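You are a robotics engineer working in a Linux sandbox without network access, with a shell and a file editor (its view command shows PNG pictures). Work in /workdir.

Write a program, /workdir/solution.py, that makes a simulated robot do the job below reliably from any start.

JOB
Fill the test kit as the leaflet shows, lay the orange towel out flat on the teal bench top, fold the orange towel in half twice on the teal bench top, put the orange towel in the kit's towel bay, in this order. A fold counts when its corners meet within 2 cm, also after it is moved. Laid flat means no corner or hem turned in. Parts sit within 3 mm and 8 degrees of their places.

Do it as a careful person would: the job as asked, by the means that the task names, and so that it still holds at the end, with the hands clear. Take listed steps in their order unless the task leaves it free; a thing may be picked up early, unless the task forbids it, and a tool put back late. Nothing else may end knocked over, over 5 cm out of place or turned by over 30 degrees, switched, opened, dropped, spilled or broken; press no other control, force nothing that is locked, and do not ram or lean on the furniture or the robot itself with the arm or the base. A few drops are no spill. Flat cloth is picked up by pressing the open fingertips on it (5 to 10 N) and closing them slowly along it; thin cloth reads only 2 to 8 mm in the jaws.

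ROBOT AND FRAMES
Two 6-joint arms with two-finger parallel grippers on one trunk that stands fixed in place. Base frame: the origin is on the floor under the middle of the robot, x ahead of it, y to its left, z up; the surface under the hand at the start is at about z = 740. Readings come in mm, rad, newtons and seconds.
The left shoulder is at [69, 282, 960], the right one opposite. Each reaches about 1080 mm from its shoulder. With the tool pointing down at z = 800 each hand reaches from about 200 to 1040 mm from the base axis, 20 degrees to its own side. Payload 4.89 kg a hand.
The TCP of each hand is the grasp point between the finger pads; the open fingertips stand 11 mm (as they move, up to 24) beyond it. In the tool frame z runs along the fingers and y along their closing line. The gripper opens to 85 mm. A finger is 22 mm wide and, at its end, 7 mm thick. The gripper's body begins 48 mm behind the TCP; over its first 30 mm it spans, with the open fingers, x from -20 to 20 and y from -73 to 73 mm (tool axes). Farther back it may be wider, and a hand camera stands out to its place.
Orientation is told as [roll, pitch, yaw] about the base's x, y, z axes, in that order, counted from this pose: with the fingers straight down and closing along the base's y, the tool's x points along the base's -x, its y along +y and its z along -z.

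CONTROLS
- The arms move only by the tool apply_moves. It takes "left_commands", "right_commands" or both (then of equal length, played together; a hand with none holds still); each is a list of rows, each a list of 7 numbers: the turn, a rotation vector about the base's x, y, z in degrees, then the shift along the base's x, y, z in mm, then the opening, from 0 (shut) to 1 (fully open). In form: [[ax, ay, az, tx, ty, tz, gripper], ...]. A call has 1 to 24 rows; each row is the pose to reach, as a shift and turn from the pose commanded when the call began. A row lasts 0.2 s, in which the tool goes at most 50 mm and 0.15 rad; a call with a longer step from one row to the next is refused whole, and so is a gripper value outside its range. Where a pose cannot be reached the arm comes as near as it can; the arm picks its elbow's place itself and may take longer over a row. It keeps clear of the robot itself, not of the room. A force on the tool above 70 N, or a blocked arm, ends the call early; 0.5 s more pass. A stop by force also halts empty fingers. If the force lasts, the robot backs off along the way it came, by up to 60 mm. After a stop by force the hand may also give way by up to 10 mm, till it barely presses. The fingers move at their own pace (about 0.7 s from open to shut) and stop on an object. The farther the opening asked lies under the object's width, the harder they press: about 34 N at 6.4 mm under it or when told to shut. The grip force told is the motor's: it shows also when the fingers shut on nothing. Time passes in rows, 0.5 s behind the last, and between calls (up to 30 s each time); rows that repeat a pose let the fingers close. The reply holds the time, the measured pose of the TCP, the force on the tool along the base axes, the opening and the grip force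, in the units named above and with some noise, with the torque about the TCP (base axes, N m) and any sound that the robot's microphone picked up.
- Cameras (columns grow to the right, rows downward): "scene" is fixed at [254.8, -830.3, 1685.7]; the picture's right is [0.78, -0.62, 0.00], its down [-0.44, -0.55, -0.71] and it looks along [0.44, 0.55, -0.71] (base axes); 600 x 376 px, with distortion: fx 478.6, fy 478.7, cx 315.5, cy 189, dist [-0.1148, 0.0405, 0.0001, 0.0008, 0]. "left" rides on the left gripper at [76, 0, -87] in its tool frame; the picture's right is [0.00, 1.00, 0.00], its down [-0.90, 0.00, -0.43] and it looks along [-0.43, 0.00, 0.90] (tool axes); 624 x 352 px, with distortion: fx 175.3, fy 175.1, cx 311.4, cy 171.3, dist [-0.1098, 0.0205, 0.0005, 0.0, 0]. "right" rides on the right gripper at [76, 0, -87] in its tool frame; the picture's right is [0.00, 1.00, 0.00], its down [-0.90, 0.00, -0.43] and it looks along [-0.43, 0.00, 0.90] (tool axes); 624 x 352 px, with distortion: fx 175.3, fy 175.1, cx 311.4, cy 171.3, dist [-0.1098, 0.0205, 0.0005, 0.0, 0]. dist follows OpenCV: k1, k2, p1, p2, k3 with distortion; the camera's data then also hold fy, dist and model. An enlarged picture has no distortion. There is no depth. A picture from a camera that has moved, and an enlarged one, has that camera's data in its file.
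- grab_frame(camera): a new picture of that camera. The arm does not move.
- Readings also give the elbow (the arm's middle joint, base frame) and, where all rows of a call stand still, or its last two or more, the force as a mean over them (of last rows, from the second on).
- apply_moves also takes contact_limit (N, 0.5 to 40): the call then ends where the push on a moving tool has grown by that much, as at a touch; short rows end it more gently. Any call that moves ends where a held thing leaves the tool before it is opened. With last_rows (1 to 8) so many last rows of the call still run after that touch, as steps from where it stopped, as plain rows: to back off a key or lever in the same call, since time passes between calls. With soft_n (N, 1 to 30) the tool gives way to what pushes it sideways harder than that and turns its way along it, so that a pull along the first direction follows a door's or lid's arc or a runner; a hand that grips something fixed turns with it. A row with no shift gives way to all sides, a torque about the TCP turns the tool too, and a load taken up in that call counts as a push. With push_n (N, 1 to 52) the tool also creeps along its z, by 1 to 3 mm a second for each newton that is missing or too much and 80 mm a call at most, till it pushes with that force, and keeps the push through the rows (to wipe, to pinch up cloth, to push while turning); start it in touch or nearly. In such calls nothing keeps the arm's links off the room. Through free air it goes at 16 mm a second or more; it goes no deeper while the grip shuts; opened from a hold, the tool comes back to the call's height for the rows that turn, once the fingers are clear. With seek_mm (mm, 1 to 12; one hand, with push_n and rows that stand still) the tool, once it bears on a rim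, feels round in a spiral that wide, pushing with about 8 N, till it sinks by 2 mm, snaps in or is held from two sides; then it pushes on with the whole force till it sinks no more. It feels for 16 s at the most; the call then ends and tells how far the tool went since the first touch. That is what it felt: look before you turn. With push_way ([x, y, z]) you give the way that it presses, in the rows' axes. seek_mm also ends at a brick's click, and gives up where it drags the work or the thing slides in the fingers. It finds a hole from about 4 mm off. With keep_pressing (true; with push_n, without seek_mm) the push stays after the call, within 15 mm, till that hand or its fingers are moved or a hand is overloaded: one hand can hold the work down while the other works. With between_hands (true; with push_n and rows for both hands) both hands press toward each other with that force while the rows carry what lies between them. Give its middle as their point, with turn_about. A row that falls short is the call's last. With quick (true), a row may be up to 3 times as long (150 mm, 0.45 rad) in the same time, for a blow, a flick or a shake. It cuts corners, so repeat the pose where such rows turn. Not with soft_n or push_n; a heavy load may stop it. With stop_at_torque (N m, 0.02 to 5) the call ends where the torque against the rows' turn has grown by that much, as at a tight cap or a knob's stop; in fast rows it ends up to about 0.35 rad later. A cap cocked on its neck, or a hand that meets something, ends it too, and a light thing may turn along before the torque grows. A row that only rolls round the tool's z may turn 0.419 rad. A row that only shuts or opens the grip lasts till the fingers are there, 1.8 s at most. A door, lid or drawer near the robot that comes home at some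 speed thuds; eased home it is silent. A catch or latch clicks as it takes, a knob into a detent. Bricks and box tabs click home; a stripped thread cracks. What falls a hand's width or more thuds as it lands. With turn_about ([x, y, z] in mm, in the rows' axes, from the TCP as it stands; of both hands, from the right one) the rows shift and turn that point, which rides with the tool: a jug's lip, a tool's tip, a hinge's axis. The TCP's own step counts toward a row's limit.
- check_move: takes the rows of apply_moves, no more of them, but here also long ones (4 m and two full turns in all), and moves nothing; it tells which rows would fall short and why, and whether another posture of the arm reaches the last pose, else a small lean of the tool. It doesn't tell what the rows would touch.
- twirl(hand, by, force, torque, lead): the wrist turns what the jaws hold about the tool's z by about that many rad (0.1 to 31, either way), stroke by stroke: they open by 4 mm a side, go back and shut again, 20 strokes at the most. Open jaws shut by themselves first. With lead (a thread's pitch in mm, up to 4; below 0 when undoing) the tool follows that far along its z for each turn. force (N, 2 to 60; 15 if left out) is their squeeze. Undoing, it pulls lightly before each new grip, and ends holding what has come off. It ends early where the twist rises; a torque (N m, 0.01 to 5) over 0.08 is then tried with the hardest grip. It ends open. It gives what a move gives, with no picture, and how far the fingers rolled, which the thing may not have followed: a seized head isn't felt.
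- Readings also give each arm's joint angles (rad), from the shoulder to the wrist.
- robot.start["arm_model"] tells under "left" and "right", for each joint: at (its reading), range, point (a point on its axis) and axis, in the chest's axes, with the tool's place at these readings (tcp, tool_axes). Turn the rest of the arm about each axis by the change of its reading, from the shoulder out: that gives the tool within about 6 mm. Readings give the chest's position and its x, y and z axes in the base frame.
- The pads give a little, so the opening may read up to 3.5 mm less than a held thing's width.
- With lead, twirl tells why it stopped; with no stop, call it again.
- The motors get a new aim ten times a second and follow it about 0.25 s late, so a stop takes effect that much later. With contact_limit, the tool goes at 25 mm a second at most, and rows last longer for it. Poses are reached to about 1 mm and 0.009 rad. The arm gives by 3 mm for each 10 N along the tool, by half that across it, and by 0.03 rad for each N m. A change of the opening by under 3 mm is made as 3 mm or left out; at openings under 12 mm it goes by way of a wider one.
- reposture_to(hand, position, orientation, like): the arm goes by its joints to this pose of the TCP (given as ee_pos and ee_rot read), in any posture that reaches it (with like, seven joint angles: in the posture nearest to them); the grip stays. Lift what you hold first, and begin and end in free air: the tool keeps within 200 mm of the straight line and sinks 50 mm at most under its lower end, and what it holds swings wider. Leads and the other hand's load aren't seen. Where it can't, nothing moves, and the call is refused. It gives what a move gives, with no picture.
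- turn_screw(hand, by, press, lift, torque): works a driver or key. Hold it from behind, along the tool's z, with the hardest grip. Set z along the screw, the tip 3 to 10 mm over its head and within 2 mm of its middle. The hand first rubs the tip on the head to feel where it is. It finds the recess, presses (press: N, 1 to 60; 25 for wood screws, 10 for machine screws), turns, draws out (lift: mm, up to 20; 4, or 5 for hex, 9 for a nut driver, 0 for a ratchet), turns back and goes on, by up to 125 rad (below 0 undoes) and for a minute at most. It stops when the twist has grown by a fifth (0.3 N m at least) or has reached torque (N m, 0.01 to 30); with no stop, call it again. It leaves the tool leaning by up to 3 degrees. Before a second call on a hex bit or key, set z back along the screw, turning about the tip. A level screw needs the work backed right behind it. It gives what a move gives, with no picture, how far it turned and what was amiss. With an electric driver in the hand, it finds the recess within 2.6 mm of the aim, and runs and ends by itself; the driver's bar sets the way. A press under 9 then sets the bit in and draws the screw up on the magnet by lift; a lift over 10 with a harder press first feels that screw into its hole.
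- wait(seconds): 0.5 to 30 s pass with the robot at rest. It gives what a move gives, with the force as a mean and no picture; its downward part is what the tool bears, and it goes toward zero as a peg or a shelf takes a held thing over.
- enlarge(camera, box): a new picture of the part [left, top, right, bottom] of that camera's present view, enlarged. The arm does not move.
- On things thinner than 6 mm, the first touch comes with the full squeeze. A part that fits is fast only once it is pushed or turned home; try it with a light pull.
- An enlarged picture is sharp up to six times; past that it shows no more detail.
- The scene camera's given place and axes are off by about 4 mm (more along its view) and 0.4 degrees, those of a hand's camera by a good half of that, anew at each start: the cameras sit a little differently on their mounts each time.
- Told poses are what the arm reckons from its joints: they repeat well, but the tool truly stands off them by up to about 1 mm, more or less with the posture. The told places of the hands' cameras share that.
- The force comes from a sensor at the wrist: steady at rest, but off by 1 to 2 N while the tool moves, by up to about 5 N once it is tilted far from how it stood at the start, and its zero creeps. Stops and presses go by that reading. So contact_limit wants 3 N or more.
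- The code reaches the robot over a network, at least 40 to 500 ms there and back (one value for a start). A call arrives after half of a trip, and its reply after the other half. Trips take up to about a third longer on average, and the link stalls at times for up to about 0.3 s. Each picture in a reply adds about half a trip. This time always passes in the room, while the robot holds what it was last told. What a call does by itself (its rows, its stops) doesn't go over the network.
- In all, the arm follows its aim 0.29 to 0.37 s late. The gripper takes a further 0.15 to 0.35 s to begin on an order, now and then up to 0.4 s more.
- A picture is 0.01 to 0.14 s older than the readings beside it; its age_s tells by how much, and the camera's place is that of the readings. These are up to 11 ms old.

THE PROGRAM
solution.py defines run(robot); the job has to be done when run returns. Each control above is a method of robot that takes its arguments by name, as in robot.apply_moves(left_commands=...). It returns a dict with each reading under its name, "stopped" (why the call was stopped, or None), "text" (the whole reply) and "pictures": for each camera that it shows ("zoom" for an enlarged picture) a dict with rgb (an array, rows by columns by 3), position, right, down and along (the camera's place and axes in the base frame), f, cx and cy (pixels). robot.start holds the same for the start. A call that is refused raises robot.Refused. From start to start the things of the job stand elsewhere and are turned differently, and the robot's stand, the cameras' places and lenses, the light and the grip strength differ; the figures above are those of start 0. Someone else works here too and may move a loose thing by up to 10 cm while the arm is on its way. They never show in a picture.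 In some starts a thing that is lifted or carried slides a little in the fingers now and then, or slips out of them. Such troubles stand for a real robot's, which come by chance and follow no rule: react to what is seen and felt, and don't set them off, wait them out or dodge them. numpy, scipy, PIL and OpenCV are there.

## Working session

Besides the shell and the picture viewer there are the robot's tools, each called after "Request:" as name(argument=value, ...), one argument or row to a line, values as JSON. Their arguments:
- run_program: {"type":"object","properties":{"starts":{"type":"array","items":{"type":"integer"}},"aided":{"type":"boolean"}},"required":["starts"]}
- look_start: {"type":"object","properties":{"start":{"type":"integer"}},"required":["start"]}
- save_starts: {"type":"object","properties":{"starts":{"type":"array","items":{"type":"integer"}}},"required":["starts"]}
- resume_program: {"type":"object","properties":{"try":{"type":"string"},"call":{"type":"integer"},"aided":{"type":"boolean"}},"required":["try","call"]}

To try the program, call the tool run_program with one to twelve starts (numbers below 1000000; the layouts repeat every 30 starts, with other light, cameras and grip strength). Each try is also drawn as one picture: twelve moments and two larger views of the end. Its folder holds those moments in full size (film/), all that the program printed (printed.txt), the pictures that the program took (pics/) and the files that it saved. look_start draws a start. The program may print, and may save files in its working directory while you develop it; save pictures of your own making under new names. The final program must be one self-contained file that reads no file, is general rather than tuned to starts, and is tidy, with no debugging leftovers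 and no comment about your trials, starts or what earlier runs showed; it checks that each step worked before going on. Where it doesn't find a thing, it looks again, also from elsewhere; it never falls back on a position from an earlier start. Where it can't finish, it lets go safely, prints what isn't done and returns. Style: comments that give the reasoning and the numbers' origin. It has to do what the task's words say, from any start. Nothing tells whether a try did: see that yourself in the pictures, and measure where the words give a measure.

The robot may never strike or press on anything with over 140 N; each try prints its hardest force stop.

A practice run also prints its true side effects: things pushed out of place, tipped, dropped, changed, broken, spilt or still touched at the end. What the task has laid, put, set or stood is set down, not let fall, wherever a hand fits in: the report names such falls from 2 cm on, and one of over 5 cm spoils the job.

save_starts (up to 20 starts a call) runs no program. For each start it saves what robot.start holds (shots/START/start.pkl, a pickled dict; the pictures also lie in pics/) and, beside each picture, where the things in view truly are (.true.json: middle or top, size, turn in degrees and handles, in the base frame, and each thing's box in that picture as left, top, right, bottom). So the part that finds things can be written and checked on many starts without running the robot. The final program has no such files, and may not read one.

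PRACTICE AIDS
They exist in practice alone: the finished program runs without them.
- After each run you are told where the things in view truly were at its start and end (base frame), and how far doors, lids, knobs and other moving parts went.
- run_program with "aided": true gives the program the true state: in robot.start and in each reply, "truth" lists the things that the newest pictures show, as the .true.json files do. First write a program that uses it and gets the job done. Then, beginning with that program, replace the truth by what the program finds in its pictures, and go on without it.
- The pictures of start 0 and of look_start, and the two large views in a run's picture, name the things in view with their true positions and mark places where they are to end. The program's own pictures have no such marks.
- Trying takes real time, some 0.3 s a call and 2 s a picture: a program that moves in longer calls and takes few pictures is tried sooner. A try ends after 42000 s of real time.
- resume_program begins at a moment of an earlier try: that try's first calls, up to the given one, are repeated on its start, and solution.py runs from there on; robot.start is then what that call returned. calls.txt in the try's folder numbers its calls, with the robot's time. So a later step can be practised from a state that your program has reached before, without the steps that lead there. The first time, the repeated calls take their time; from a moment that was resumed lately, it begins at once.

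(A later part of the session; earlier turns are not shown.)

```bash
cd /workdir && cat src/60_towel.py
```

```text
# ---------------------------------------------------------------- spreading and folding the towel

TIPS_DOWN = BENCH + tip_length(0)   # the TCP's height when the shut fingertips touch the bench
# A pinch raises a ridge only with 45 mm of cloth or more between the fingers; by a hem, 12 mm of it stay outside.
HEM_INSET, HEM_PINCH, WIDE_PINCH = 37.5, 50.0, 64.0
LENGTHWISE = -90.0                  # the towel is trailed along the bench's long side
# A pinch from above catches only the top layer or two, so the folded towel is taken by an edge that juts out over
# the bench's left side: far enough for a finger to get under it, not so far that it hangs down. The conveyor
# beside the bench leaves room for a lean of 48 degrees.
OVERHANG, EDGE_LEAN = 31.0, 45.0


class Hold:
    """One or two pinches on a line of the towel. turn is the direction across that line, in which they close."""

    def __init__(self, places, turn, openings, twists=None):
        self.places, self.turn, self.openings = places, turn, openings
        self.twists = twists or {h: 0.0 for h in places}
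        self.hands = list(places)
        self.middle = np.mean(list(places.values()), axis=0)
        self.span = 2 * np.linalg.norm(places[self.hands[0]] - self.middle)
        # The cameras point along the line toward the right hand's end, which is away from the leaflet. Between
        # close hands there is no room for the left one.
        self.wrists = {h: -90 if h == "left" and 0 < self.span < 150 else 90 for h in places}

    def room(self):
        return min(spare_reach(h, at(p, TIPS_DOWN + 120)) for h, p in self.places.items())

    def pose(self, hand, point, height, turn, twist=0.0, lean=0.0):
        """A hand's goal with its fingertips that high over a point, leaning toward the direction turn."""
        # check_move gave these least spans for upright hands; each degree of outward lean wins 10 mm.
        least = np.interp(turn, [-115, -90, -60, -20, 40, 90], [280, 230, 170, 105, 105, 180])
        splay = max(least - self.span, 0) / 10 if len(self.hands) == 2 else 0.0
        axes = (tilted(turn, lean) @ tilted(turn + 90 * SIDES[hand], splay)
                @ facing(min(turn + self.wrists[hand] + twist, most_yaw(hand, point))))
        return at(point, BENCH + height) - axes[:, 2] * tip_length(0), axes

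    def poses(self, middle, height, turn, lean=0.0, opening=None):
        return {h: (*self.pose(h, middle + SIDES[h] * self.span / 2 * heading(turn + 90), height, turn, lean=lean),
                    opening) for h in self.hands}


class Towel:
    """Both hands spread and fold the towel; the left one stows it."""

    def __init__(self, arms, eyes, kit):
        self.arms, self.eyes, self.kit = arms, eyes, kit
        self.front = self.left_edge = None
        self.last_seen = kit.case.origin + (50, 565)
        self.leading = np.zeros(2)      # the way in which the towel was last trailed
        self.chance = np.random.default_rng(0)

    def lane(self):
        """The two ends of the stretch along which the towel is trailed: beside the case, before the leaflet."""
        x, y = self.front + 182, max(self.kit.case.origin[1] + 186, -130)
        while spare_reach("left", (x + 135, y, TIPS_DOWN + 290)) < 12 and y < 0:
            y += 5
        return np.array([x, y]), np.array([x, y + 370])

    def parked(self, hand, beside):
        side = SIDES[hand]
        return np.array([450, side * max(side * beside + 330, 330), 1050])

    def travel(self, goals):
        """Takes both hands to their goals over the things on the bench. They change places along x only while
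        they are well apart along y, or the forearms would cross."""
        def apart(places):
            shift = max(280 - (places["left"][1] - places["right"][1]), 0) / 2
            return {h: places[h] + (0, SIDES[h] * shift, 0) for h in HANDS}

        raised = {h: self.arms.above(h, 850) for h in HANDS}
        legs = [{h: (place, None, None) for h, place in places.items()} for places in (raised, apart(raised))]
        legs += [{h: (place, *goals[h][1:]) for h, place in apart({h: goals[h][0] for h in HANDS}).items()}, goals]
        return self.follow(legs)

    def look_from(self, post, hand):
        self.travel({h: (post if h == hand else self.parked(h, post[1]), facing(), FULL_OPENING) for h in HANDS})
        return self.eyes.look(hand, WIDE)

    def measure_bench(self):
        """Finds the bench's front left corner. Seen from opposite wrist angles it also gives away the left camera's
        mount error, which would count twice in the second fold."""
        for x, y, z in ((70, 760, 1130), (0, 860, 1220), (0, 640, 1220)):
            corner = find_bench_corner(self.look_from(at(self.kit.case.origin + (x, y), z), "left"))
            if corner is None:
                continue
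            corners = []
            for yaw in (-90, 90):
                self.arms.move(left=(at(corner + (75, -70) + CAMERA_ARM * heading(yaw), 1000), facing(yaw), None))
                view = self.eyes.look("left", WIDE)
                corners.append(find_bench_corner(view))
            if all(c is not None and np.linalg.norm(c - corner) < 20 for c in corners):
                self.front, self.left_edge = np.mean(corners, axis=0)
                self.eyes.mount["left"][:3] += view.told_axes @ at((corners[0] - corners[1]) / 2, 0.0)
                return
        raise Unfinished("the bench's edges are not to be seen")

    def observe(self, z=BENCH + 2):
        """The towel's outline, from where it was last seen or else from all along the bench."""
        posts = [self.last_seen] + [np.array([self.front + 230, self.left_edge - y]) for y in (520, 200, 880)]
        shape = None
        for _ in range(6):
            post = at(posts.pop(0) + (15, 0), 1080)
            shape = find_towel(self.look_from(post, "right" if spare_reach("right", post) > 20 else "left"), z) or shape
            if shape is not None:
                self.last_seen = shape.middle
                posts.insert(0, shape.middle)
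            if not posts or shape is not None and shape.whole:
                break
        if shape is None:
            raise Unfinished("the towel is not to be seen")
        return shape

    def on_top(self, place):
        """Whether both fingers of a pinch there come down on the bench."""
        return place[0] > self.front + 42 and place[1] < self.left_edge - 42

    def follow(self, stations, **settings):
        return self.arms.move(**{h: [station[h] for station in stations] for h in stations[0]}, **settings)

    def hover(self, hold):
        goals = {h: (*hold.pose(h, p, 90, hold.turn, hold.twists[h]), hold.openings[h]) for h, p in hold.places.items()}
        for h in set(HANDS) - set(goals):
            goals[h] = (self.parked(h, hold.middle[1] + 120 * SIDES[h]), facing(), None)
        return not self.travel(goals)

    def holding(self, hands):
        return all(self.arms.width(h) > 0.5 for h in hands)

    def pinch(self, hold, thickness=2.0, force=8):
        """Pinches up a ridge with each hand; a hand that comes up empty tries again, wider."""
        def goal(hand, height, opening):
            return (*hold.pose(hand, hold.places[hand], height, hold.turn, hold.twists[hand]), opening)

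        if not self.hover(hold):
            return False
        hands = hold.hands
        for wider in (0, 12, 22):
            openings = {h: min(hold.openings[h] + wider, FULL_OPENING - 1) for h in hands}
            heights = {h: thickness + 5 + tip_length(openings[h]) - tip_length(0) for h in hands}
            if wider:
                self.arms.grip(**openings)
            self.arms.move(**{h: goal(h, heights[h], openings[h]) for h in hands})
            parts = np.linspace(0, 1, int(max(openings.values()) / 7) + 2)
            self.arms.move(options={"push_n": force},
                           **{h: [goal(h, heights[h], openings[h] * (1 - part)) for part in parts] for h in hands})
            self.arms.move(step=12, **{h: goal(h, thickness + 18, 0) for h in hands})
            hands = [h for h in hold.hands if not self.holding([h])]
            if not hands:
                return True
        self.let_go(hold.hands, WIDE_PINCH)
        return False

    def let_go(self, hands, opening):
        self.arms.grip(**{h: opening for h in hands})
        self.lift_off(hands)

    def lift_off(self, hands):
        self.arms.move(step=25, **{h: (self.arms.above(h, TIPS_DOWN + 75), None, None) for h in hands})

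    def smooth_out(self, hold, place, turn, way, height, drag=0.0, opening=WIDE_PINCH):
        """Opens the fingers while they press: the rear one stays and pins the cloth, the front one wipes it out."""
        ahead = way * heading(turn)
        self.follow([hold.poses(place + (drag * min(k, 1) + width / 2) * ahead, height, turn, opening=width)
                     for k, width in enumerate([0, *np.linspace(0, opening, 6)])], options={"push_n": 6})
        self.lift_off(hold.hands)

    def set_down(self, hold, end, way):
        """Lands the flap that hangs out of the fingers so that it points ahead, and wipes the ridge flat."""
        ahead = self.leading = way * heading(LENGTHWISE)
        low = 3 + max(self.arms.width(h) for h in hold.hands) / 2
        # Going back on the last stretch keeps the flap from being tucked under.
        back = end - 18 * ahead
        self.follow([hold.poses(end, low + 24, LENGTHWISE), hold.poses(back, low, LENGTHWISE)], step=15)
        self.smooth_out(hold, back, LENGTHWISE, way, low, drag=22)

    # ------------------------------------------------------------ laying it flat

    def seat_at(self, shape, tip, inward):
        """Place, closing direction and opening for pinching the towel by a tip, closing roughly along inward."""
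        if tip.square:
            across, along = sorted(tip.sides, key=lambda side: -side @ inward)
            return tip.place + across * HEM_INSET + along * 15, angle_of(across), HEM_PINCH
        return shape.seat(tip.place, inward, 20), angle_of(inward), WIDE_PINCH

    def hold_for(self, shape, edge):
        """The way for the two hands to take an edge by its ends, or None."""
        for tips in (edge.tips, edge.tips[::-1]):
            seats = {h: self.seat_at(shape, tip, -edge.outward) for h, tip in zip(HANDS, tips)}
            turn = wrapped(angle_of(seats["left"][0] - seats["right"][0]) - 90)
            hold = Hold({h: s[0] for h, s in seats.items()}, turn, {h: s[2] for h, s in seats.items()},
                        {h: wrapped(s[1] - turn, 180) for h, s in seats.items()})
            if -118 < turn <= 62 and hold.room() > 10 and hold.span > 150 and all(map(self.on_top, hold.places.values())):
                return hold
        return None

    def spread(self, hold, outward):
        """Lifts an edge, draws it taut and trails the towel down behind it."""
        if not self.pinch(hold):
            return
        way = np.sign(outward @ heading(hold.turn))
        start, end = self.lane()[::-int(way)]
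        middle = (start + end) / 2
        hold.span = min(hold.span - 8, SIDE)
        stopped = self.follow([hold.poses(hold.middle + (middle - hold.middle) * (0.2 + 0.8 * part),
                                          130 + 170 * min(1.5 * part, 1), hold.turn + (LENGTHWISE - hold.turn) * part)
                               for part in (0, 0.33, 0.67, 1)], step=40)
        if not stopped and hold.span < SIDE - 10:
            stations = []
            for hold.span in np.arange(hold.span + 8, SIDE + 1, 8):
                stations.append(hold.poses(middle, 300, LENGTHWISE))
            self.follow(stations, options={"contact_limit": 3})
            left, right = (self.arms.position(h) + self.arms.axes(h)[:, 2] * tip_length(0) for h in HANDS)
            hold.span = np.linalg.norm(left - right) - 5
        self.follow([hold.poses(start, 285, LENGTHWISE), hold.poses(end - 0.04 * (end - start), 38, LENGTHWISE)], step=35)
        self.set_down(hold, end, way)
        self.last_seen = end - 0.2 * (end - start)

    def drag(self, place, closing, opening, thickness=2.0):
        """Lifts the towel by one pinch and trails it out to its length, within reach of both hands."""
        hand = max(HANDS, key=lambda h: spare_reach(h, at(place, 900)))
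        hold = Hold({hand: place}, wrapped(closing + 90, 180) - 90, {hand: opening})
        if not self.pinch(hold, thickness):
            return
        way = SIDES[hand]
        start, end = self.lane()[::-int(way)]
        other = "right" if hand == "left" else "left"
        self.arms.move(**{hand: (at(place, TIPS_DOWN + 220), None, None),
                          other: (self.parked(other, end[1]), None, None)})
        self.follow([hold.poses(start + part * (end - start), z, LENGTHWISE)
                     for part, z in ((-0.1 if hand == "left" else 0, 340), (0.96, 38))], step=40)
        self.set_down(hold, end, way)
        self.last_seen = end - 0.35 * (end - start)

    def wipe_corner(self, quad, k):
        outward = unit(quad.outward[k - 1] + quad.outward[k])
        place = quad.corners[k] - 36 * outward
        hand = max(HANDS, key=lambda h: spare_reach(h, at(place, 900)))
        hold = Hold({hand: place}, wrapped(angle_of(outward) + 90, 180) - 90, {hand: 0.0})
        if self.hover(hold):
            self.follow([hold.poses(place, 5, hold.turn)])
            self.smooth_out(hold, place, hold.turn, np.sign(outward @ heading(hold.turn)), 5, opening=50)

    def improve(self, shape, idle):
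        """Takes the likeliest hem. The longer nothing has improved, the more is left to chance."""
        choices = []
        for edge in shape.edges():
            hold = self.hold_for(shape, edge) if edge.length > 170 else None
            if hold is None:
                continue
            cost = 0.8 * max(290 - edge.length, 0) + 4 * max(edge.length - 305, 0) + 1.5 * edge.bulge + 0.3 * edge.dent
            cost += sum(35 * (not tip.square) + 20 * (not tip.real) for tip in edge.tips)
            cost += sum(min(300 * shape.roughness(p, hold.turn + hold.twists[h]), 50) for h, p in hold.places.items())
            # What trailed has hung free and is likely to be a hem; the edge that led was bunched in the fingers.
            cost += 30 * edge.outward @ self.leading + self.chance.uniform(0, 50 * idle)
            choices.append((cost, hold, edge.outward))
        if choices:
            self.spread(*min(choices, key=lambda choice: choice[0])[1:])
            return
        seats = [(60 * tip.square + self.chance.uniform(0, 50 * idle) + np.linalg.norm(tip.place - shape.middle),
                  self.seat_at(shape, tip, unit(shape.middle - tip.place))) for tip in shape.tips]
        seats = [(merit, seat) for merit, seat in seats if self.on_top(seat[0])] + [(0, (shape.middle, 0, WIDE_PINCH))]
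        self.drag(*max(seats, key=lambda seat: seat[0])[1])

    def lay_flat(self):
        """Works on the towel until its outline is a full square, and returns that."""
        best, idle, wipes = 0.0, 0, 0
        for _ in range(14):
            shape = self.observe()
            quad = Quad(shape)
            # A corner that is turned in leaves the cloth short of where its two hems meet.
            if shape.share > 0.92 and quad.measures(SIDE, SIDE, 3) and quad.blunt.max() < (5 if wipes < 2 else 7):
                return quad
            if shape.share > 0.91 and quad.measures(SIDE, SIDE, 9) and 5 <= quad.blunt.max() < 16 and wipes < 2:
                wipes += 1
                for k in np.flatnonzero(quad.blunt >= 5):
                    self.wipe_corner(quad, k)
            elif self.kit.case.covers(shape.middle, 20):
                self.drag(shape.seat(shape.middle, heading(0), 35), 0, WIDE_PINCH, thickness=50)
            else:
                idle = 0 if shape.share > best + 0.03 else min(idle + 1, 3)
                best, wipes = max(best, shape.share), 0
                self.improve(shape, idle)
        raise Unfinished("the towel does not lie flat")

    # ------------------------------------------------------------ folding and stowing

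    def first_fold(self, quad):
        """Lifts the towel by its midline, so that it hangs doubled, and trails it down toward the robot."""
        k = quad.side_toward(90)
        left, right = quad.middles[k], quad.middles[k - 2]
        along = unit(left - right)
        hold = Hold({"left": left - 16 * along, "right": right + 16 * along}, wrapped(angle_of(along) - 90),
                    {h: HEM_PINCH for h in HANDS})
        if not self.pinch(hold):
            return False
        depth = SIDE / 2 - HEM_PINCH / 2
        start = np.array([self.front + 335, self.left_edge - 220])
        while spare_reach("right", at(start - (0, hold.span / 2), TIPS_DOWN + depth + 35)) < 15:
            start[1] -= 5
        self.follow([hold.poses(hold.middle, depth + 35, hold.turn), hold.poses(start, depth + 35, 0)], step=25)
        landing = ((0, depth + 18), (125, depth - 20), (225, 25), (260, 8))
        self.follow([hold.poses(start - (x, 0), z, 0) for x, z in landing], step=30)
        # The ridge stands up between the fingers; going on with them half open lays it over into the crease.
        self.arms.grip(left=26, right=26)
        self.follow([hold.poses(start - (x, 0), z, 0) for x, z in ((300, 10), (320, 78))], step=20)
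        self.last_seen = start - (200, 0)
        return True

    def push(self, quad, about_turn):
        """Pushes the folded towel with the open fingertips, which skim the bench, till it overhangs the left edge.
        With about_turn it goes round a half circle first, so that the side that is farthest from the edge leads."""
        k = quad.side_toward(90 if about_turn else -90)
        centre, first = quad.middles.mean(0), wrapped(quad.axis(k)[1] + 180)
        length = np.linalg.norm(quad.middles[k] - quad.middles[k - 2])
        course = [(centre - 14 * heading(first), first)]
        if about_turn:
            course += [(centre + 90 * (heading(a - 90) - heading(first - 90)), a) for a in np.linspace(first, 90, 13)]
        last, turn = course[-1]
        end = np.array([last[0], self.left_edge + OVERHANG - length / 2])
        course += [(last + (end - last) * part, turn + (90 - turn) * min(1.5 * part, 1)) for part in np.arange(1, 7) / 6]

        def station(middle, turn, height):
            # The fingers push with their narrow sides, 11 mm from their middles.
            return at(middle - (length / 2 + 11) * heading(turn), height), facing(turn), FULL_OPENING

        touch = BENCH + tip_length(FULL_OPENING)
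        if self.travel({"left": station(*course[0], 850), "right": (self.parked("right", centre[1]), facing(), None)}):
            return
        self.arms.move(left=station(*course[0], touch + 7))
        self.arms.move(left=station(*course[0], touch - 5), step=2, options={"contact_limit": 3})
        # The arm gives by 0.3 mm for each newton.
        touch = self.arms.position("left")[2] + 0.3 * max(self.arms.force("left")[2], 0) + 0.2
        stations = [station(*pose, touch) for pose in course[1:]]
        # Cloth that brushes past the pads can end a call as if it had been held; the push then simply goes on.
        while stations and self.arms.move(left=stations, step=16):
            gaps = [np.linalg.norm(place - self.arms.position("left")) for place, _, _ in stations]
            stations = stations[np.argmin(gaps) + 1:]
        self.arms.move(left=[station(end - (0, 10), 90, height) for height in (touch + 3, 840)], step=25)
        self.last_seen = end

    def jaw(self, point, height, lean, opening, turn):
        """A goal for the left hand, leaning toward turn, with the tip of its lower finger that high over a point."""
        axes = tilted(turn, lean) @ facing(turn - 90)
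        across = axes[:, 1] * np.sign(axes[2, 1])
        return at(point, BENCH + height) + across * opening / 2 - axes[:, 2] * tip_length(opening), axes, opening

    def take_edge(self, quad, aside):
        """Takes all layers by the overhanging side, that far ahead of its middle: the lower finger comes up under
        them, then the upper one shuts. Returns the fingertips' place and the outward direction, or None."""
        middle, turn = quad.axis(quad.side_toward(90))
        outward = heading(turn)
        brink = middle + aside * heading(turn - 90)
        brink = brink + (self.left_edge - brink[1]) / outward[1] * outward

        def stations(*path):
            return [self.jaw(brink + out * outward, z, EDGE_LEAN, opening, turn) for out, z, opening in path]

        if self.travel({"left": stations((48, 70, 84))[0], "right": (self.parked("right", brink[1]), facing(), None)}):
            return None
        self.arms.move(left=stations((48, -15, 84)), step=30)
        self.arms.move(left=stations((35, -32, 84), (6, -32, 84)), step=20, options={"contact_limit": 8})
        # The hem sticks to the pad, so the finger swings outward as it rises, to keep the cloth straight.
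        self.arms.move(left=stations((14, -20, 76), (15, -10, 64), (11, 8, 50)), step=8)
        self.arms.move(left=stations(*[(11, 8, opening) for opening in (38, 26, 14, 0)]))
        self.arms.grip(left=0)
        if self.holding(["left"]):
            return brink + 11 * outward, turn
        self.arms.move(left=stations((20, 8, 40), (55, 25, 40), (55, 80, 40)), step=15)
        return None

    def bring_to_edge(self, quad, length, breadth, about_turn):
        """Pushes the folded towel till it overhangs; its outline then, or None if it has lost its shape."""
        for _ in range(3):
            self.push(quad, about_turn and quad.middles[:, 1].max() < self.left_edge)
            quad, about_turn = Quad(self.observe()), False
            if not quad.measures(length, breadth, 14):
                return None
            if quad.middles[:, 1].max() > self.left_edge + OVERHANG - 12:
                return quad
        return None

    def second_fold(self, quad):
        """Turns the overhanging end of the strip over onto its other end, as one turns a page."""
        # The corners are on the long side away from the robot, so the grip is a little to that side.
        aside = 12.0
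        quad = self.bring_to_edge(quad, SIDE, SIDE / 2, about_turn=False)
        taken = quad and self.take_edge(quad, aside)
        if not taken:
            return False
        seat, turn = taken
        outward = heading(turn)
        reach = (seat - quad.corners[(quad.corners @ heading(turn - 135)).argmax()]) @ outward
        far = seat - reach * outward

        def stations(*path):
            return [self.jaw(far + s * outward, z, lean, opening, turn) for s, z, lean, opening in path]

        self.arms.move(left=stations((240, 58, 35, 0), (160, 118, 0.1, 0)), step=20)
        # The lying half may have slid meanwhile; from up here its end is in plain view.
        shape = find_towel(self.eyes.look("left", [162, 40, 462, 250]), BENCH + 3)
        if shape is not None:
            along, across = turned(shape.outline - far, -turn).T
            end = along[(np.abs(along) < 25) & (np.abs(across + 35) < 18)]
            flanks = across[np.abs(along - 35) < 12]
            if len(end) > 25 and len(flanks) > 30 and abs(np.ptp(flanks) - SIDE / 2) < 15:
                far = far + turned((np.median(end), (flanks.min() + flanks.max()) / 2 - aside), turn)
        # The hem falls about 12 mm beyond the fingertips; the ripple left by pushing runs out by about 8 mm under it.
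        end = 12 - 8
        self.arms.move(left=stations((end + 80, 100, -25, 0), (end + 30, 55, -38, 0), (end, 12, -38, 0)), step=20)
        self.arms.move(left=stations(*[(end, 12, -38, opening) for opening in (14, 24, 34)]))
        self.arms.move(left=stations((end - 35, 12, -38, 34), (end - 50, 82, -38, 34)), step=12)
        self.last_seen = far + SIDE / 4 * outward
        return True

    def stow(self, quad):
        """Carries the stack by its free edges, which keeps the layers together, and trails it down into the bay."""
        self.kit.locate_case()
        aside = -15.0
        quad = self.bring_to_edge(quad, SIDE / 2, SIDE / 2, about_turn=True)
        taken = quad and self.take_edge(quad, aside)
        if not taken:
            return False
        seat, turn = taken
        bay, along = self.kit.case.point(BAY_MIDDLE + (aside, 0)), 90 + self.kit.case.yaw

        def station(s, z, lean, opening=0.0):
            # Where the bay is at the end of the arm's reach, a flatter lean gains about 1 mm a degree.
            for extra in range(0, 75, 3):
                goal = self.jaw(bay + (s + max(extra - 15, 0)) * heading(along), BAY_FLOOR - BENCH + z,
                                lean + min(extra, 15), opening, along)
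                if spare_reach("left", *goal[:2]) > 8:
                    break
            return goal

        lifting = [self.jaw(seat - s * heading(turn), z, EDGE_LEAN, 0, turn) for s, z in ((35, 60), (90, 125), (110, 185))]
        self.arms.move(left=lifting, right=[(self.parked("right", bay[1]), None, None)] * len(lifting), step=30)
        self.arms.move(left=station(0, 181, EDGE_LEAN), step=35)
        # The hanging crease touches down near the bay's far wall; the hand then draws back as it sinks.
        landing = ((-45, 165, 45), (-48, 120, 45), (0, 82, 45), (38, 42, 42), (55, 16, 35))
        self.arms.move(left=[station(*stop) for stop in landing], step=16)
        self.arms.move(left=[station(55, 16, 35, opening) for opening in (14, 26, 36)])
        self.arms.move(left=[station(83, 28, 35, 36), station(105, 96, 35, 36)], step=12)
        self.last_seen = bay
        return True

    def is_stowed(self):
        shape = self.observe(BAY_FLOOR + 6)
        inside = np.abs(self.kit.case.local(shape.outline) - BAY_MIDDLE) < BAY_SIZE / 2 + 3
        return bool(inside.all()) and Quad(shape).measures(SIDE / 2, SIDE / 2, 14)

    def put_away(self):
        """A fold that has not come out neat is shaken out and made anew."""
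        self.measure_bench()
        for _ in range(4):
            if not self.first_fold(self.lay_flat()):
                continue
            quad = Quad(self.observe())
            if not (quad.measures(SIDE, SIDE / 2, 9) and self.second_fold(quad)):
                continue
            quad = Quad(self.observe())
            if quad.measures(SIDE / 2, SIDE / 2, 14) and self.stow(quad) and self.is_stowed():
                return
        raise Unfinished("the towel is not folded neatly and stowed")
```

```bash
cd /workdir && cat src/10_motion.py src/20_vision.py src/50_towel_vision.py src/90_run.py
```

```text
import cv2
import numpy as np
from scipy import ndimage
from scipy.optimize import least_squares
from scipy.spatial.transform import Rotation

HANDS = ("left", "right")
SIDES = {"left": 1.0, "right": -1.0}
BENCH = 740.0                          # height of the bench top
FULL_OPENING = 85.0
TOOL_DOWN = np.diag([-1.0, 1.0, -1.0])  # tool axes at roll = pitch = yaw = 0
UP = np.array([0.0, 0.0, 1.0])


class Unfinished(Exception):
    """A step could not be brought about; the text says which."""


def facing(yaw=0.0, pitch=0.0, roll=0.0):
    """Tool axes for angles in degrees."""
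    return Rotation.from_euler("xyz", [roll, pitch, yaw], degrees=True).as_matrix() @ TOOL_DOWN


def heading(angle):
    return np.array([np.cos(np.radians(angle)), np.sin(np.radians(angle))])


def tilted(direction, angle):
    """The turn that leans an upright tool's body toward a direction."""
    return Rotation.from_rotvec(at(heading(direction + 90), 0.0) * np.radians(angle)).as_matrix()


def angle_of(vector):
    return float(np.degrees(np.arctan2(vector[1], vector[0])))


def wrapped(angle, period=360.0):
    return (angle + period / 2) % period - period / 2


def turned(points, angle):
    c, s = heading(angle)
    return np.asarray(points, float) @ np.array([[c, s], [-s, c]])


def unit(vector):
    return vector / max(np.linalg.norm(vector), 1e-9)


def at(xy, z):
    """Ground-plan points lifted to a height."""
    xy = np.asarray(xy, float)[..., :2]
    return np.concatenate([xy, np.broadcast_to(z, xy.shape[:-1])[..., None]], -1)


def tip_length(opening):
    """How far the fingertips stand beyond the TCP: they swing on 57 mm links, 24 mm out when shut."""
    return np.sqrt(57.15 ** 2 - (opening / 2 - 5) ** 2) - 32.9


def arm_plane(hand, wrist):
    """The wrist's offset from the arm's swing axis, and the direction of the arm's plane, which passes 134 mm
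    outside of the wrist. These lengths and those below are read from the robot's arm model."""
    offset = wrist - (60.0, 420.0 * SIDES[hand], 960.0)
    return offset, angle_of(offset) + SIDES[hand] * np.degrees(np.arcsin(134 / max(np.hypot(*offset[:2]), 134)))


def spare_reach(hand, position, axes=TOOL_DOWN):
    """How much farther the arm could stretch: its long links measure 813 mm together, then comes one of 100 mm
    at right angles to the tool, then 242 mm along the tool."""
    offset, plane = arm_plane(hand, position - 242 * axes[:, 2])
    outward = at(heading(plane), 0.0)
    link = unit(np.cross(axes[:, 2], at(heading(plane + 90), 0.0)))
    offset = offset - 100 * link * np.sign(link @ outward)
    return 813 - np.hypot(offset @ outward, offset[2])


def most_yaw(hand, point):
    """The wrist turns 175 degrees from the arm's own plane."""
    return min(arm_plane(hand, at(point, 960.0))[1] + 168, 162)


class Arms:
    """Moves in absolute poses. A goal is (position, axes, opening in mm); None keeps a value."""

    def __init__(self, robot):
        self.robot = robot
        self.reply = robot.start
        self.aim = {h: (self.position(h), self.axes(h)) for h in HANDS}
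        self.opening = {h: 0.0 if self.reply[h + "_grip_force"] > 5 else min(self.width(h), FULL_OPENING)
                        for h in HANDS}

    def position(self, hand):
        return np.array(self.reply[hand + "_ee_pos"], float)

    def axes(self, hand):
        return Rotation.from_euler("xyz", self.reply[hand + "_ee_rot"]).as_matrix() @ TOOL_DOWN

    def yaw(self, hand):
        return angle_of(self.aim[hand][1][:, 1]) - 90.0

    def width(self, hand):
        return self.reply[hand + "_grip_width"]

    def force(self, hand):
        return np.array(self.reply.get(hand + "_mean force", self.reply[hand + "_force"]), float)

    def move(self, step=48.0, options=None, **goals):
        """Goes through the goals in straight lines, the hands in step. Returns why it stopped, or None."""
        goals = {h: g if isinstance(g, list) else [g] for h, g in goals.items()}
        now = {h: (*self.aim[h], self.opening[h]) for h in goals}
        paths = {h: [] for h in goals}
        for leg in zip(*goals.values()):
            ends = {h: tuple(old if new is None else new for old, new in zip(now[h], goal))
                    for h, goal in zip(goals, leg)}
            shifts = {h: np.asarray(ends[h][0], float) - now[h][0] for h in goals}
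            turns = {h: Rotation.from_matrix(ends[h][1] @ now[h][1].T).as_rotvec() for h in goals}
            count = 1
            for h in goals:
                if min(abs(now[h][1][2, 2]), abs(ends[h][1][2, 2])) > 0.7:
                    # The wrist cannot pass through a half turn, so it must turn by way of yaw 0.
                    a, b = (wrapped(angle_of(pose[1][:, 1]) - 90.0) for pose in (now[h], ends[h]))
                    if abs(b - a) > 175 and turns[h][2] * (b - a) < 0:
                        turns[h] -= 2 * np.pi * unit(turns[h])
                # A row may turn 0.15 rad, or 0.419 rad when it does nothing but roll.
                rolls = not shifts[h].any() and np.linalg.norm(np.cross(turns[h], now[h][1][:, 2])) < 1e-4
                count = max(count, int(np.ceil(np.linalg.norm(shifts[h]) / step)),
                            int(np.ceil(np.linalg.norm(turns[h]) / (0.36 if rolls else 0.145))))
            for h in goals:
                paths[h] += [(now[h][0] + shifts[h] * part,
                              Rotation.from_rotvec(turns[h] * part).as_matrix() @ now[h][1], ends[h][2])
                             for part in np.arange(1, count + 1) / count]
                now[h] = paths[h][-1]
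        return self.play(paths, options or {})

    def play(self, paths, options):
        length = len(next(iter(paths.values())))
        for first in range(0, length, 24):
            commands = {}
            for h, path in paths.items():
                position, axes = self.aim[h]
                commands[h + "_commands"] = [
                    [*Rotation.from_matrix(a @ axes.T).as_rotvec(degrees=True).tolist(), *(p - position).tolist(),
                     float(np.clip(opening / FULL_OPENING, 0, 1))] for p, a, opening in path[first:first + 24]]
            self.reply = self.robot.apply_moves(**commands, **options)
            stopped = self.reply["stopped"]
            for h, path in paths.items():
                position, axes, self.opening[h] = path[first:first + 24][-1]
                # Stops, presses and rows that fall short leave the aim where the tool is.
                miss = np.linalg.norm(self.position(h) - position)
                if stopped or "push_n" in options or miss > 3:
                    position, axes = self.position(h), self.axes(h)
                self.aim[h] = (position, axes)
                if miss > 12 and "push_n" not in options:
                    stopped = stopped or "out of reach"
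            if stopped:
                return stopped
        return None

    def grip(self, **openings):
        return self.move(**{h: (None, None, opening) for h, opening in openings.items()})

    def above(self, hand, height):
        """The point at that height straight over the hand, or its own place if that is higher."""
        position = self.aim[hand][0]
        return at(position, max(height, position[2]))


# ---------------------------------------------------------------- cameras

TEAL = np.array([78.0, 130.0, 128.0])   # the bench colour that every picture is balanced to
WIDE = [112, 0, 512, 226]               # boxes to enlarge: all of the view above the fingers,
MIDDLE = [162, 20, 462, 190]            # the stretch straight under the camera,
CLOSE = [207, 100, 417, 218]            # and the stretch under the fingers


class View:
    """One picture with its geometry. mount is the camera's error: shift (mm) and turn (rad) in its own axes."""

    def __init__(self, picture, mount, gain=1.0):
        self.rgb = np.clip(picture["rgb"] * gain, 0, 255).astype(np.uint8)
        # In a much overexposed picture the pale things all run together at the level white.
        self.white = 255 * np.min(gain)
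        self.glares = self.white < 160
        self.told_place = np.array(picture["position"], float)
        self.told_axes = np.array([picture["right"], picture["down"], picture["along"]], float)
        self.focal = picture["f"]
        self.centre = np.array([picture["cx"], picture["cy"]], float)
        self.remount(mount)

    def remount(self, mount):
        self.place = self.told_place + mount[:3] @ self.told_axes
        self.axes = Rotation.from_rotvec(mount[3:]).as_matrix() @ self.told_axes

    def pixels(self, points):
        local = (np.asarray(points, float) - self.place) @ self.axes.T
        return local[..., :2] / np.maximum(local[..., 2:], 1e-3) * self.focal + self.centre

    def rays(self, pixels):
        return at((np.asarray(pixels, float) - self.centre) / self.focal, 1.0) @ self.axes

    def on_plane(self, pixels, z):
        rays = self.rays(pixels)
        return (self.place + rays * ((z - self.place[2]) / rays[..., 2])[..., None])[..., :2]

    def shows(self, points, margin=2):
        pixels = self.pixels(points)
        return ((pixels > margin) & (pixels < np.array(self.rgb.shape[1::-1]) - 1 - margin)).all(-1)

    def sample(self, field, points):
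        pixels = self.pixels(points)
        return ndimage.map_coordinates(field, [pixels[..., 1], pixels[..., 0]], order=1, mode="nearest")


class Plan:
    """A view redrawn to scale on a level plane: columns run along x, rows along y."""

    def __init__(self, view, low, high, z, grain):
        self.low, self.grain, self.z = np.asarray(low, float), grain, z
        grid = at(np.stack(np.meshgrid(np.arange(low[0], high[0], grain), np.arange(low[1], high[1], grain)), -1), z)
        pixels = view.pixels(grid).astype(np.float32)
        self.seen = view.shows(grid, 0)
        self.rgb = cv2.remap(view.rgb, pixels[..., 0], pixels[..., 1], cv2.INTER_LINEAR)

    def point(self, cell):
        return self.low + np.asarray(cell, float) * self.grain

    def cell(self, point):
        return (np.asarray(point, float)[..., :2] - self.low) / self.grain

    def disc(self, diameter):
        size = int(diameter / self.grain) | 1
        return cv2.getStructuringElement(cv2.MORPH_ELLIPSE, (size, size))

    def sample(self, field, points):
        cells = self.cell(points)
        return ndimage.map_coordinates(field, [cells[..., 1], cells[..., 0]], order=1, mode="nearest")


# Hue (OpenCV's 0..180), least saturation and least brightness. Measured hues: red 1, orange 11, brass 21,
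# yellow 28, green 69, teal 90, blue 110; the limits lie about half way between neighbours.
COLOURS = {"red": (-8, 4, 100, 35), "orange": (3, 16, 95, 35), "brass": (17, 24, 75, 60),
           "yellow": (25, 37, 100, 100), "brass or yellow": (15, 40, 25, 60),
           "green": (52, 75, 85, 30), "teal": (76, 104, 58, 25), "blue": (102, 125, 100, 30)}


def coloured(rgb, name):
    low, high, saturation, brightness = COLOURS[name]
    h, s, v = cv2.split(cv2.cvtColor(rgb, cv2.COLOR_RGB2HSV))
    return (((h.astype(int) - low) % 180 <= high - low) & (s >= saturation) & (v >= brightness)).astype(np.uint8)


def warmth(rgb):
    """Red minus blue: high on brass, yellow and orange, about zero on grey, negative on the bench."""
    return rgb[..., 0].astype(np.float32) - rgb[..., 2]


def whiteness(rgb):
    return rgb.min(-1).astype(np.float32)


def circle(radius, count=48):
    return radius * heading(np.arange(count) * 360.0 / count).T


def rim_pixels(view, field, centre, radius, z, span):
    """Where the field rises most steeply, going outward across an expected circle."""
    radii = radius + np.linspace(-span, span, 41)
    points = at(centre + circle(1.0)[:, None] * radii[:, None], z)
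    points = points[view.shows(points).all(1)]
    slope = ndimage.gaussian_filter1d(view.sample(field, points), max(1.0, 8.0 / span), axis=1, order=1)
    return view.pixels(points[np.arange(len(points)), slope.argmax(1)])


def fit_circle(view, field, centre, radius, z, spans, keep=None):
    """Centre of a level circle of known size, and the share of its rim that agrees."""
    share = 0.0
    for span in spans:
        points = view.on_plane(rim_pixels(view, field, centre, radius, z, span), z)
        if keep is not None:
            points = points[keep(points - centre)]
        if len(points) < 12:
            return centre, 0.0
        fit = least_squares(lambda c: np.linalg.norm(points - c, axis=1) - radius, centre, loss="cauchy", f_scale=0.4)
        centre, share = fit.x, float(np.mean(np.abs(fit.fun) < 0.8))
    return centre, share


class Eyes:
    """The hand cameras, each with its own colour balance and mount error."""

    def __init__(self, robot):
        self.robot = robot
        self.mount = {h: np.zeros(6) for h in HANDS}
        self.gain = {h: np.ones(3) for h in HANDS}

    def look(self, hand, box):
        picture = self.robot.enlarge(camera=hand, box=box)["pictures"]["zoom"]
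        bench = picture["rgb"][coloured(picture["rgb"], "teal") > 0]
        if len(bench) > 0.25 * picture["rgb"][..., 0].size:
            colour = np.median(bench[::7], axis=0)
            # Where the bench's green and blue are clipped, only its red tells the exposure.
            self.gain[hand] = TEAL / colour if colour.max() < 225 else np.full(3, TEAL[0] / colour[0])
        return View(picture, self.mount[hand], self.gain[hand])


# ---------------------------------------------------------------- seeing the towel

SIDE = 300.0     # of the square towel


class Tip:
    """A corner of the outline. sides point away from it; blunt is how far the cloth stays short of it."""

    def __init__(self, place, sides, blunt, index, real=True):
        self.place, self.sides, self.blunt, self.index, self.real = place, sides, blunt, index, real
        self.angle = abs(wrapped(angle_of(sides[0]) - angle_of(sides[1])))
        self.square = abs(self.angle - 90) < 14 and blunt < 3.5


class Edge:
    """The stretch of outline from one tip to another; bulge and dent are how far it leaves their chord."""

    def __init__(self, shape, first, second):
        self.tips = first, second
        chord = second.place - first.place
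        self.length, self.middle = np.linalg.norm(chord), (first.place + second.place) / 2
        self.outward = turned(unit(chord), 90)
        path = shape.along(first.index, np.arange((second.index - first.index) % len(shape.outline)))
        offsets = (path - self.middle) @ self.outward
        self.bulge, self.dent = max(offsets.max(), 0), max(-offsets.min(), 0)


def fit_line(points):
    """A point on the best line and its direction, from the first points toward the last."""
    middle = points.mean(0)
    direction = np.linalg.svd(points - middle, full_matrices=False)[2][0]
    return middle, direction * np.sign(direction @ (points[-1] - points[0]))


def cross(a, b):
    return a[..., 0] * b[..., 1] - a[..., 1] * b[..., 0]


def meet(first, second):
    (p, u), (q, v) = first, second
    return p + u * cross(q - p, v) / (cross(u, v) or 1e-9)


class Shape:
    """The towel's outline from above, clockwise, with a point for each mm of its length."""

    def __init__(self, plan, mask):
        self.plan, self.mask = plan, mask
        self.share = mask.sum() * plan.grain ** 2 / SIDE ** 2
        self.middle = plan.point(np.argwhere(mask).mean(0)[::-1])
        self.whole = bool(plan.seen[cv2.dilate(mask, plan.disc(7)) > 0].all())
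        ring = plan.point(max(cv2.findContours(mask, cv2.RETR_EXTERNAL, cv2.CHAIN_APPROX_NONE)[0], key=len)[:, 0])
        ring = ndimage.gaussian_filter1d(ring, 1.0, axis=0, mode="wrap")
        run = np.concatenate([[0], np.cumsum(np.linalg.norm(np.diff(ring, axis=0), axis=1))])
        self.outline = np.stack([np.interp(np.arange(run[-1]), run, ring[:, k]) for k in (0, 1)], -1)
        self.tips = self.find_tips()
        # Flat terry changes its brightness by under 1 % a mm; creases do by 2 % and more.
        inner = cv2.erode(mask, plan.disc(7)).astype(np.float32)
        shade = cv2.GaussianBlur(np.log(plan.rgb.sum(-1, dtype=np.float32) + 10) * inner, (0, 0), 2)
        shade /= np.maximum(cv2.GaussianBlur(inner, (0, 0), 2), 1e-3)
        self.creases = ((np.hypot(*np.gradient(shade)) * inner > 0.015) | (mask == 0)).astype(np.float32)

    def along(self, index, steps):
        return self.outline[(index + np.asarray(steps)) % len(self.outline)]

    def find_tips(self):
        back, ahead = (np.roll(self.outline, steps, 0) - self.outline for steps in (14, -14))
        bend = 180 - np.degrees(np.arctan2(cross(back, ahead), (back * ahead).sum(1))) % 360
        tips = []
        for index in np.flatnonzero((bend > 35) & (bend == ndimage.maximum_filter1d(bend, 25, mode="wrap"))):
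            lines = [fit_line(self.along(index, way * np.arange(5, 24))) for way in (-1, 1)]
            sharp = abs(cross(lines[0][1], lines[1][1])) > 0.3
            place = meet(*lines) if sharp else self.outline[index]
            blunt = np.linalg.norm(self.along(index, np.arange(-8, 9)) - place, axis=1).min()
            tips.append(Tip(place if blunt < 6 else self.outline[index], [u for _, u in lines], blunt, index))
        return tips

    def roughness(self, place, closing):
        """The share of the strip that a pinch gathers there which is creased or bare."""
        lengthwise, crosswise = np.meshgrid(np.arange(-28, 29, 2), np.arange(-8, 9, 2))
        strip = place + turned(np.stack([lengthwise, crosswise], -1), closing)
        return float(self.plan.sample(self.creases, strip).mean())

    def hem_end(self, corner, way):
        """The farthest place, going one way from a corner, up to which the outline may be a single smooth hem."""
        free = min((way * (tip.index - corner.index) - 1) % len(self.outline) for tip in self.tips)
        for length in range(min(free - 15, 280), 175, -10):
            direction = fit_line(self.along(corner.index, way * np.arange(length - 40, length)))[1]
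            place, inward = self.along(corner.index, way * length), turned(direction, -90 * way)
            if self.roughness(place - 15 * direction + 37 * inward, angle_of(inward)) < 0.04:
                return Tip(place, [-direction, inward], 0.0, corner.index + way * length, real=False)
        return None

    def edges(self):
        pairs = [(a, b) for a in self.tips for b in self.tips if a is not b]
        pairs += [(tip, self.hem_end(tip, way))[::way] for tip in self.tips if tip.square for way in (1, -1)]
        return [Edge(self, a, b) for a, b in pairs if a and b]

    def seat(self, point, closing, reach, breadth=10.0):
        """The place nearest to the point where a strip that long and broad each way lies on the cloth."""
        size = int(np.hypot(reach, breadth) / self.plan.grain) + 1
        offsets = np.stack(np.meshgrid(*[np.arange(-size, size + 1) * self.plan.grain] * 2), -1)
        footprint = (np.abs(offsets @ closing) <= reach) & (np.abs(cross(offsets, closing)) <= breadth)
        places = self.plan.point(np.argwhere(cv2.erode(self.mask, footprint.astype(np.uint8)))[:, ::-1])
        return places[np.linalg.norm(places - point, axis=1).argmin()] if len(places) else self.middle


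class Quad:
    """The four straight sides that fit a shape best. Side k runs clockwise from corner k to corner k + 1."""

    def __init__(self, shape):
        turn = cv2.minAreaRect(shape.outline.astype(np.float32))[2]
        ends = [(shape.outline @ heading(turn + 45 - 90 * k)).argmax() for k in range(5)]
        paths = [shape.along(a, np.arange(max((b - a) % len(shape.outline), 20))) for a, b in zip(ends, ends[1:])]
        lines = [fit_line(path[len(path) // 7:-(len(path) // 7)]) for path in paths]
        self.corners = np.array([meet(lines[k - 1], lines[k]) for k in range(4)])
        self.middles = (self.corners + np.roll(self.corners, -1, 0)) / 2
        self.lengths = np.linalg.norm(self.corners - np.roll(self.corners, -1, 0), axis=1)
        self.outward = np.array([turned(direction, 90) for _, direction in lines])
        # How far the cloth stays short of each corner, and how far any side leaves its line.
        self.blunt = np.array([np.linalg.norm(shape.outline - corner, axis=1).min() for corner in self.corners])
        self.ragged = max(np.abs(cross(path[12:-12] - point, direction)).max(initial=0)
                          for path, (point, direction) in zip(paths, lines))

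    def side_toward(self, direction):
        return int((self.outward @ heading(direction)).argmax())

    def axis(self, k):
        """A point on the middle line that runs toward side k, and its direction, told from the two flanks alone."""
        return (self.middles[k - 1] + self.middles[k - 3]) / 2, angle_of(self.outward[k - 1] - self.outward[k - 3]) - 90

    def measures(self, length, breadth, slack):
        """Whether it is a neat rectangle of that size. Laid-out cloth is up to 4 % shorter than taut cloth."""
        wanted = np.roll([length, breadth] * 2, self.lengths[:2].argmax())
        return (np.all(self.lengths > 0.96 * wanted - slack) and np.all(self.lengths < wanted + 3 + slack)
                and self.ragged < 4 + slack)


def find_towel(view, z=BENCH + 2):
    """The largest orange patch in the view, or None."""
    plan = Plan(view, view.place[:2] - 520, view.place[:2] + 520, z, 1.0)
    red, green = plan.rgb[..., 0].astype(np.float32), plan.rgb[..., 1]
    # This ratio is 0.1 where a pixel is half bench and half towel, and holds in shadows and sheen too.
    mask, orange = red - green > 0.1 * (red + green) + 2, coloured(plan.rgb, "orange")
    if view.glares:
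        mask, orange = warmth(plan.rgb) > 15, orange | coloured(plan.rgb, "brass")
    count, labels = cv2.connectedComponents(
        cv2.morphologyEx((mask & plan.seen).astype(np.uint8), cv2.MORPH_OPEN, plan.disc(3)))
    areas = np.bincount(labels[orange > 0], minlength=count + 1)
    areas[0] = 0
    return Shape(plan, filled(labels == areas.argmax())) if areas.max() > 2500 else None


def find_bench_corner(view):
    """The x of the bench's front edge and the y of its left edge; None unless both are in view."""
    plan = Plan(view, view.place[:2] - 330, view.place[:2] + 330, BENCH, 1.0)
    teal = cv2.morphologyEx(coloured(plan.rgb, "teal") & plan.seen, cv2.MORPH_OPEN, plan.disc(11))
    depths = []
    # In both of these each row runs from outside of the bench inward.
    for inside, seen in ((teal, plan.seen), (teal.T[:, ::-1], plan.seen.T[:, ::-1])):
        first = inside.argmax(1)
        rows = inside.any(1) & (first > 8) & seen[np.arange(len(first)), first - 8]
        if rows.sum() < 80:
            return None
        # Where the towel covers the edge the teal begins later, never earlier.
        depths.append(np.percentile(first[rows], 25) - 0.5)
    return plan.point((depths[0], len(teal) - 1 - depths[1]))


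def let_go_safely(arms):
    """Lowers whatever a hand still holds until it touches, lets go, and lifts the hands clear."""
    for hand in HANDS:
        if arms.opening[hand] == 0 and arms.width(hand) > 0.5:
            arms.move(step=10, options={"contact_limit": 4}, **{hand: (at(arms.position(hand), TIPS_DOWN + 10), None, None)})
            arms.grip(**{hand: min(arms.width(hand) + 25, FULL_OPENING)})
        arms.move(**{hand: (arms.above(hand, 950), None, None)})


def run(robot):
    arms, eyes = Arms(robot), Eyes(robot)
    kit = Kit(arms, eyes)
    try:
        # Out of the right hand's way, and out of its pictures.
        arms.move(left=(np.array([480.0, 470.0, 1080.0]), facing(), None))
        kit.fill()
        Towel(arms, eyes, kit).put_away()
        print("Done: the kit is full, and the towel lies folded in its bay.")
    except (Unfinished, robot.Refused) as trouble:
        missing = ", ".join(POCKETS[number][0] for number in kit.empty)
        print(f"Not done: {trouble}.", f"Pockets still empty: {missing}." if missing else "The kit is full.",
              "The towel is not stowed.")
        let_go_safely(arms)
```

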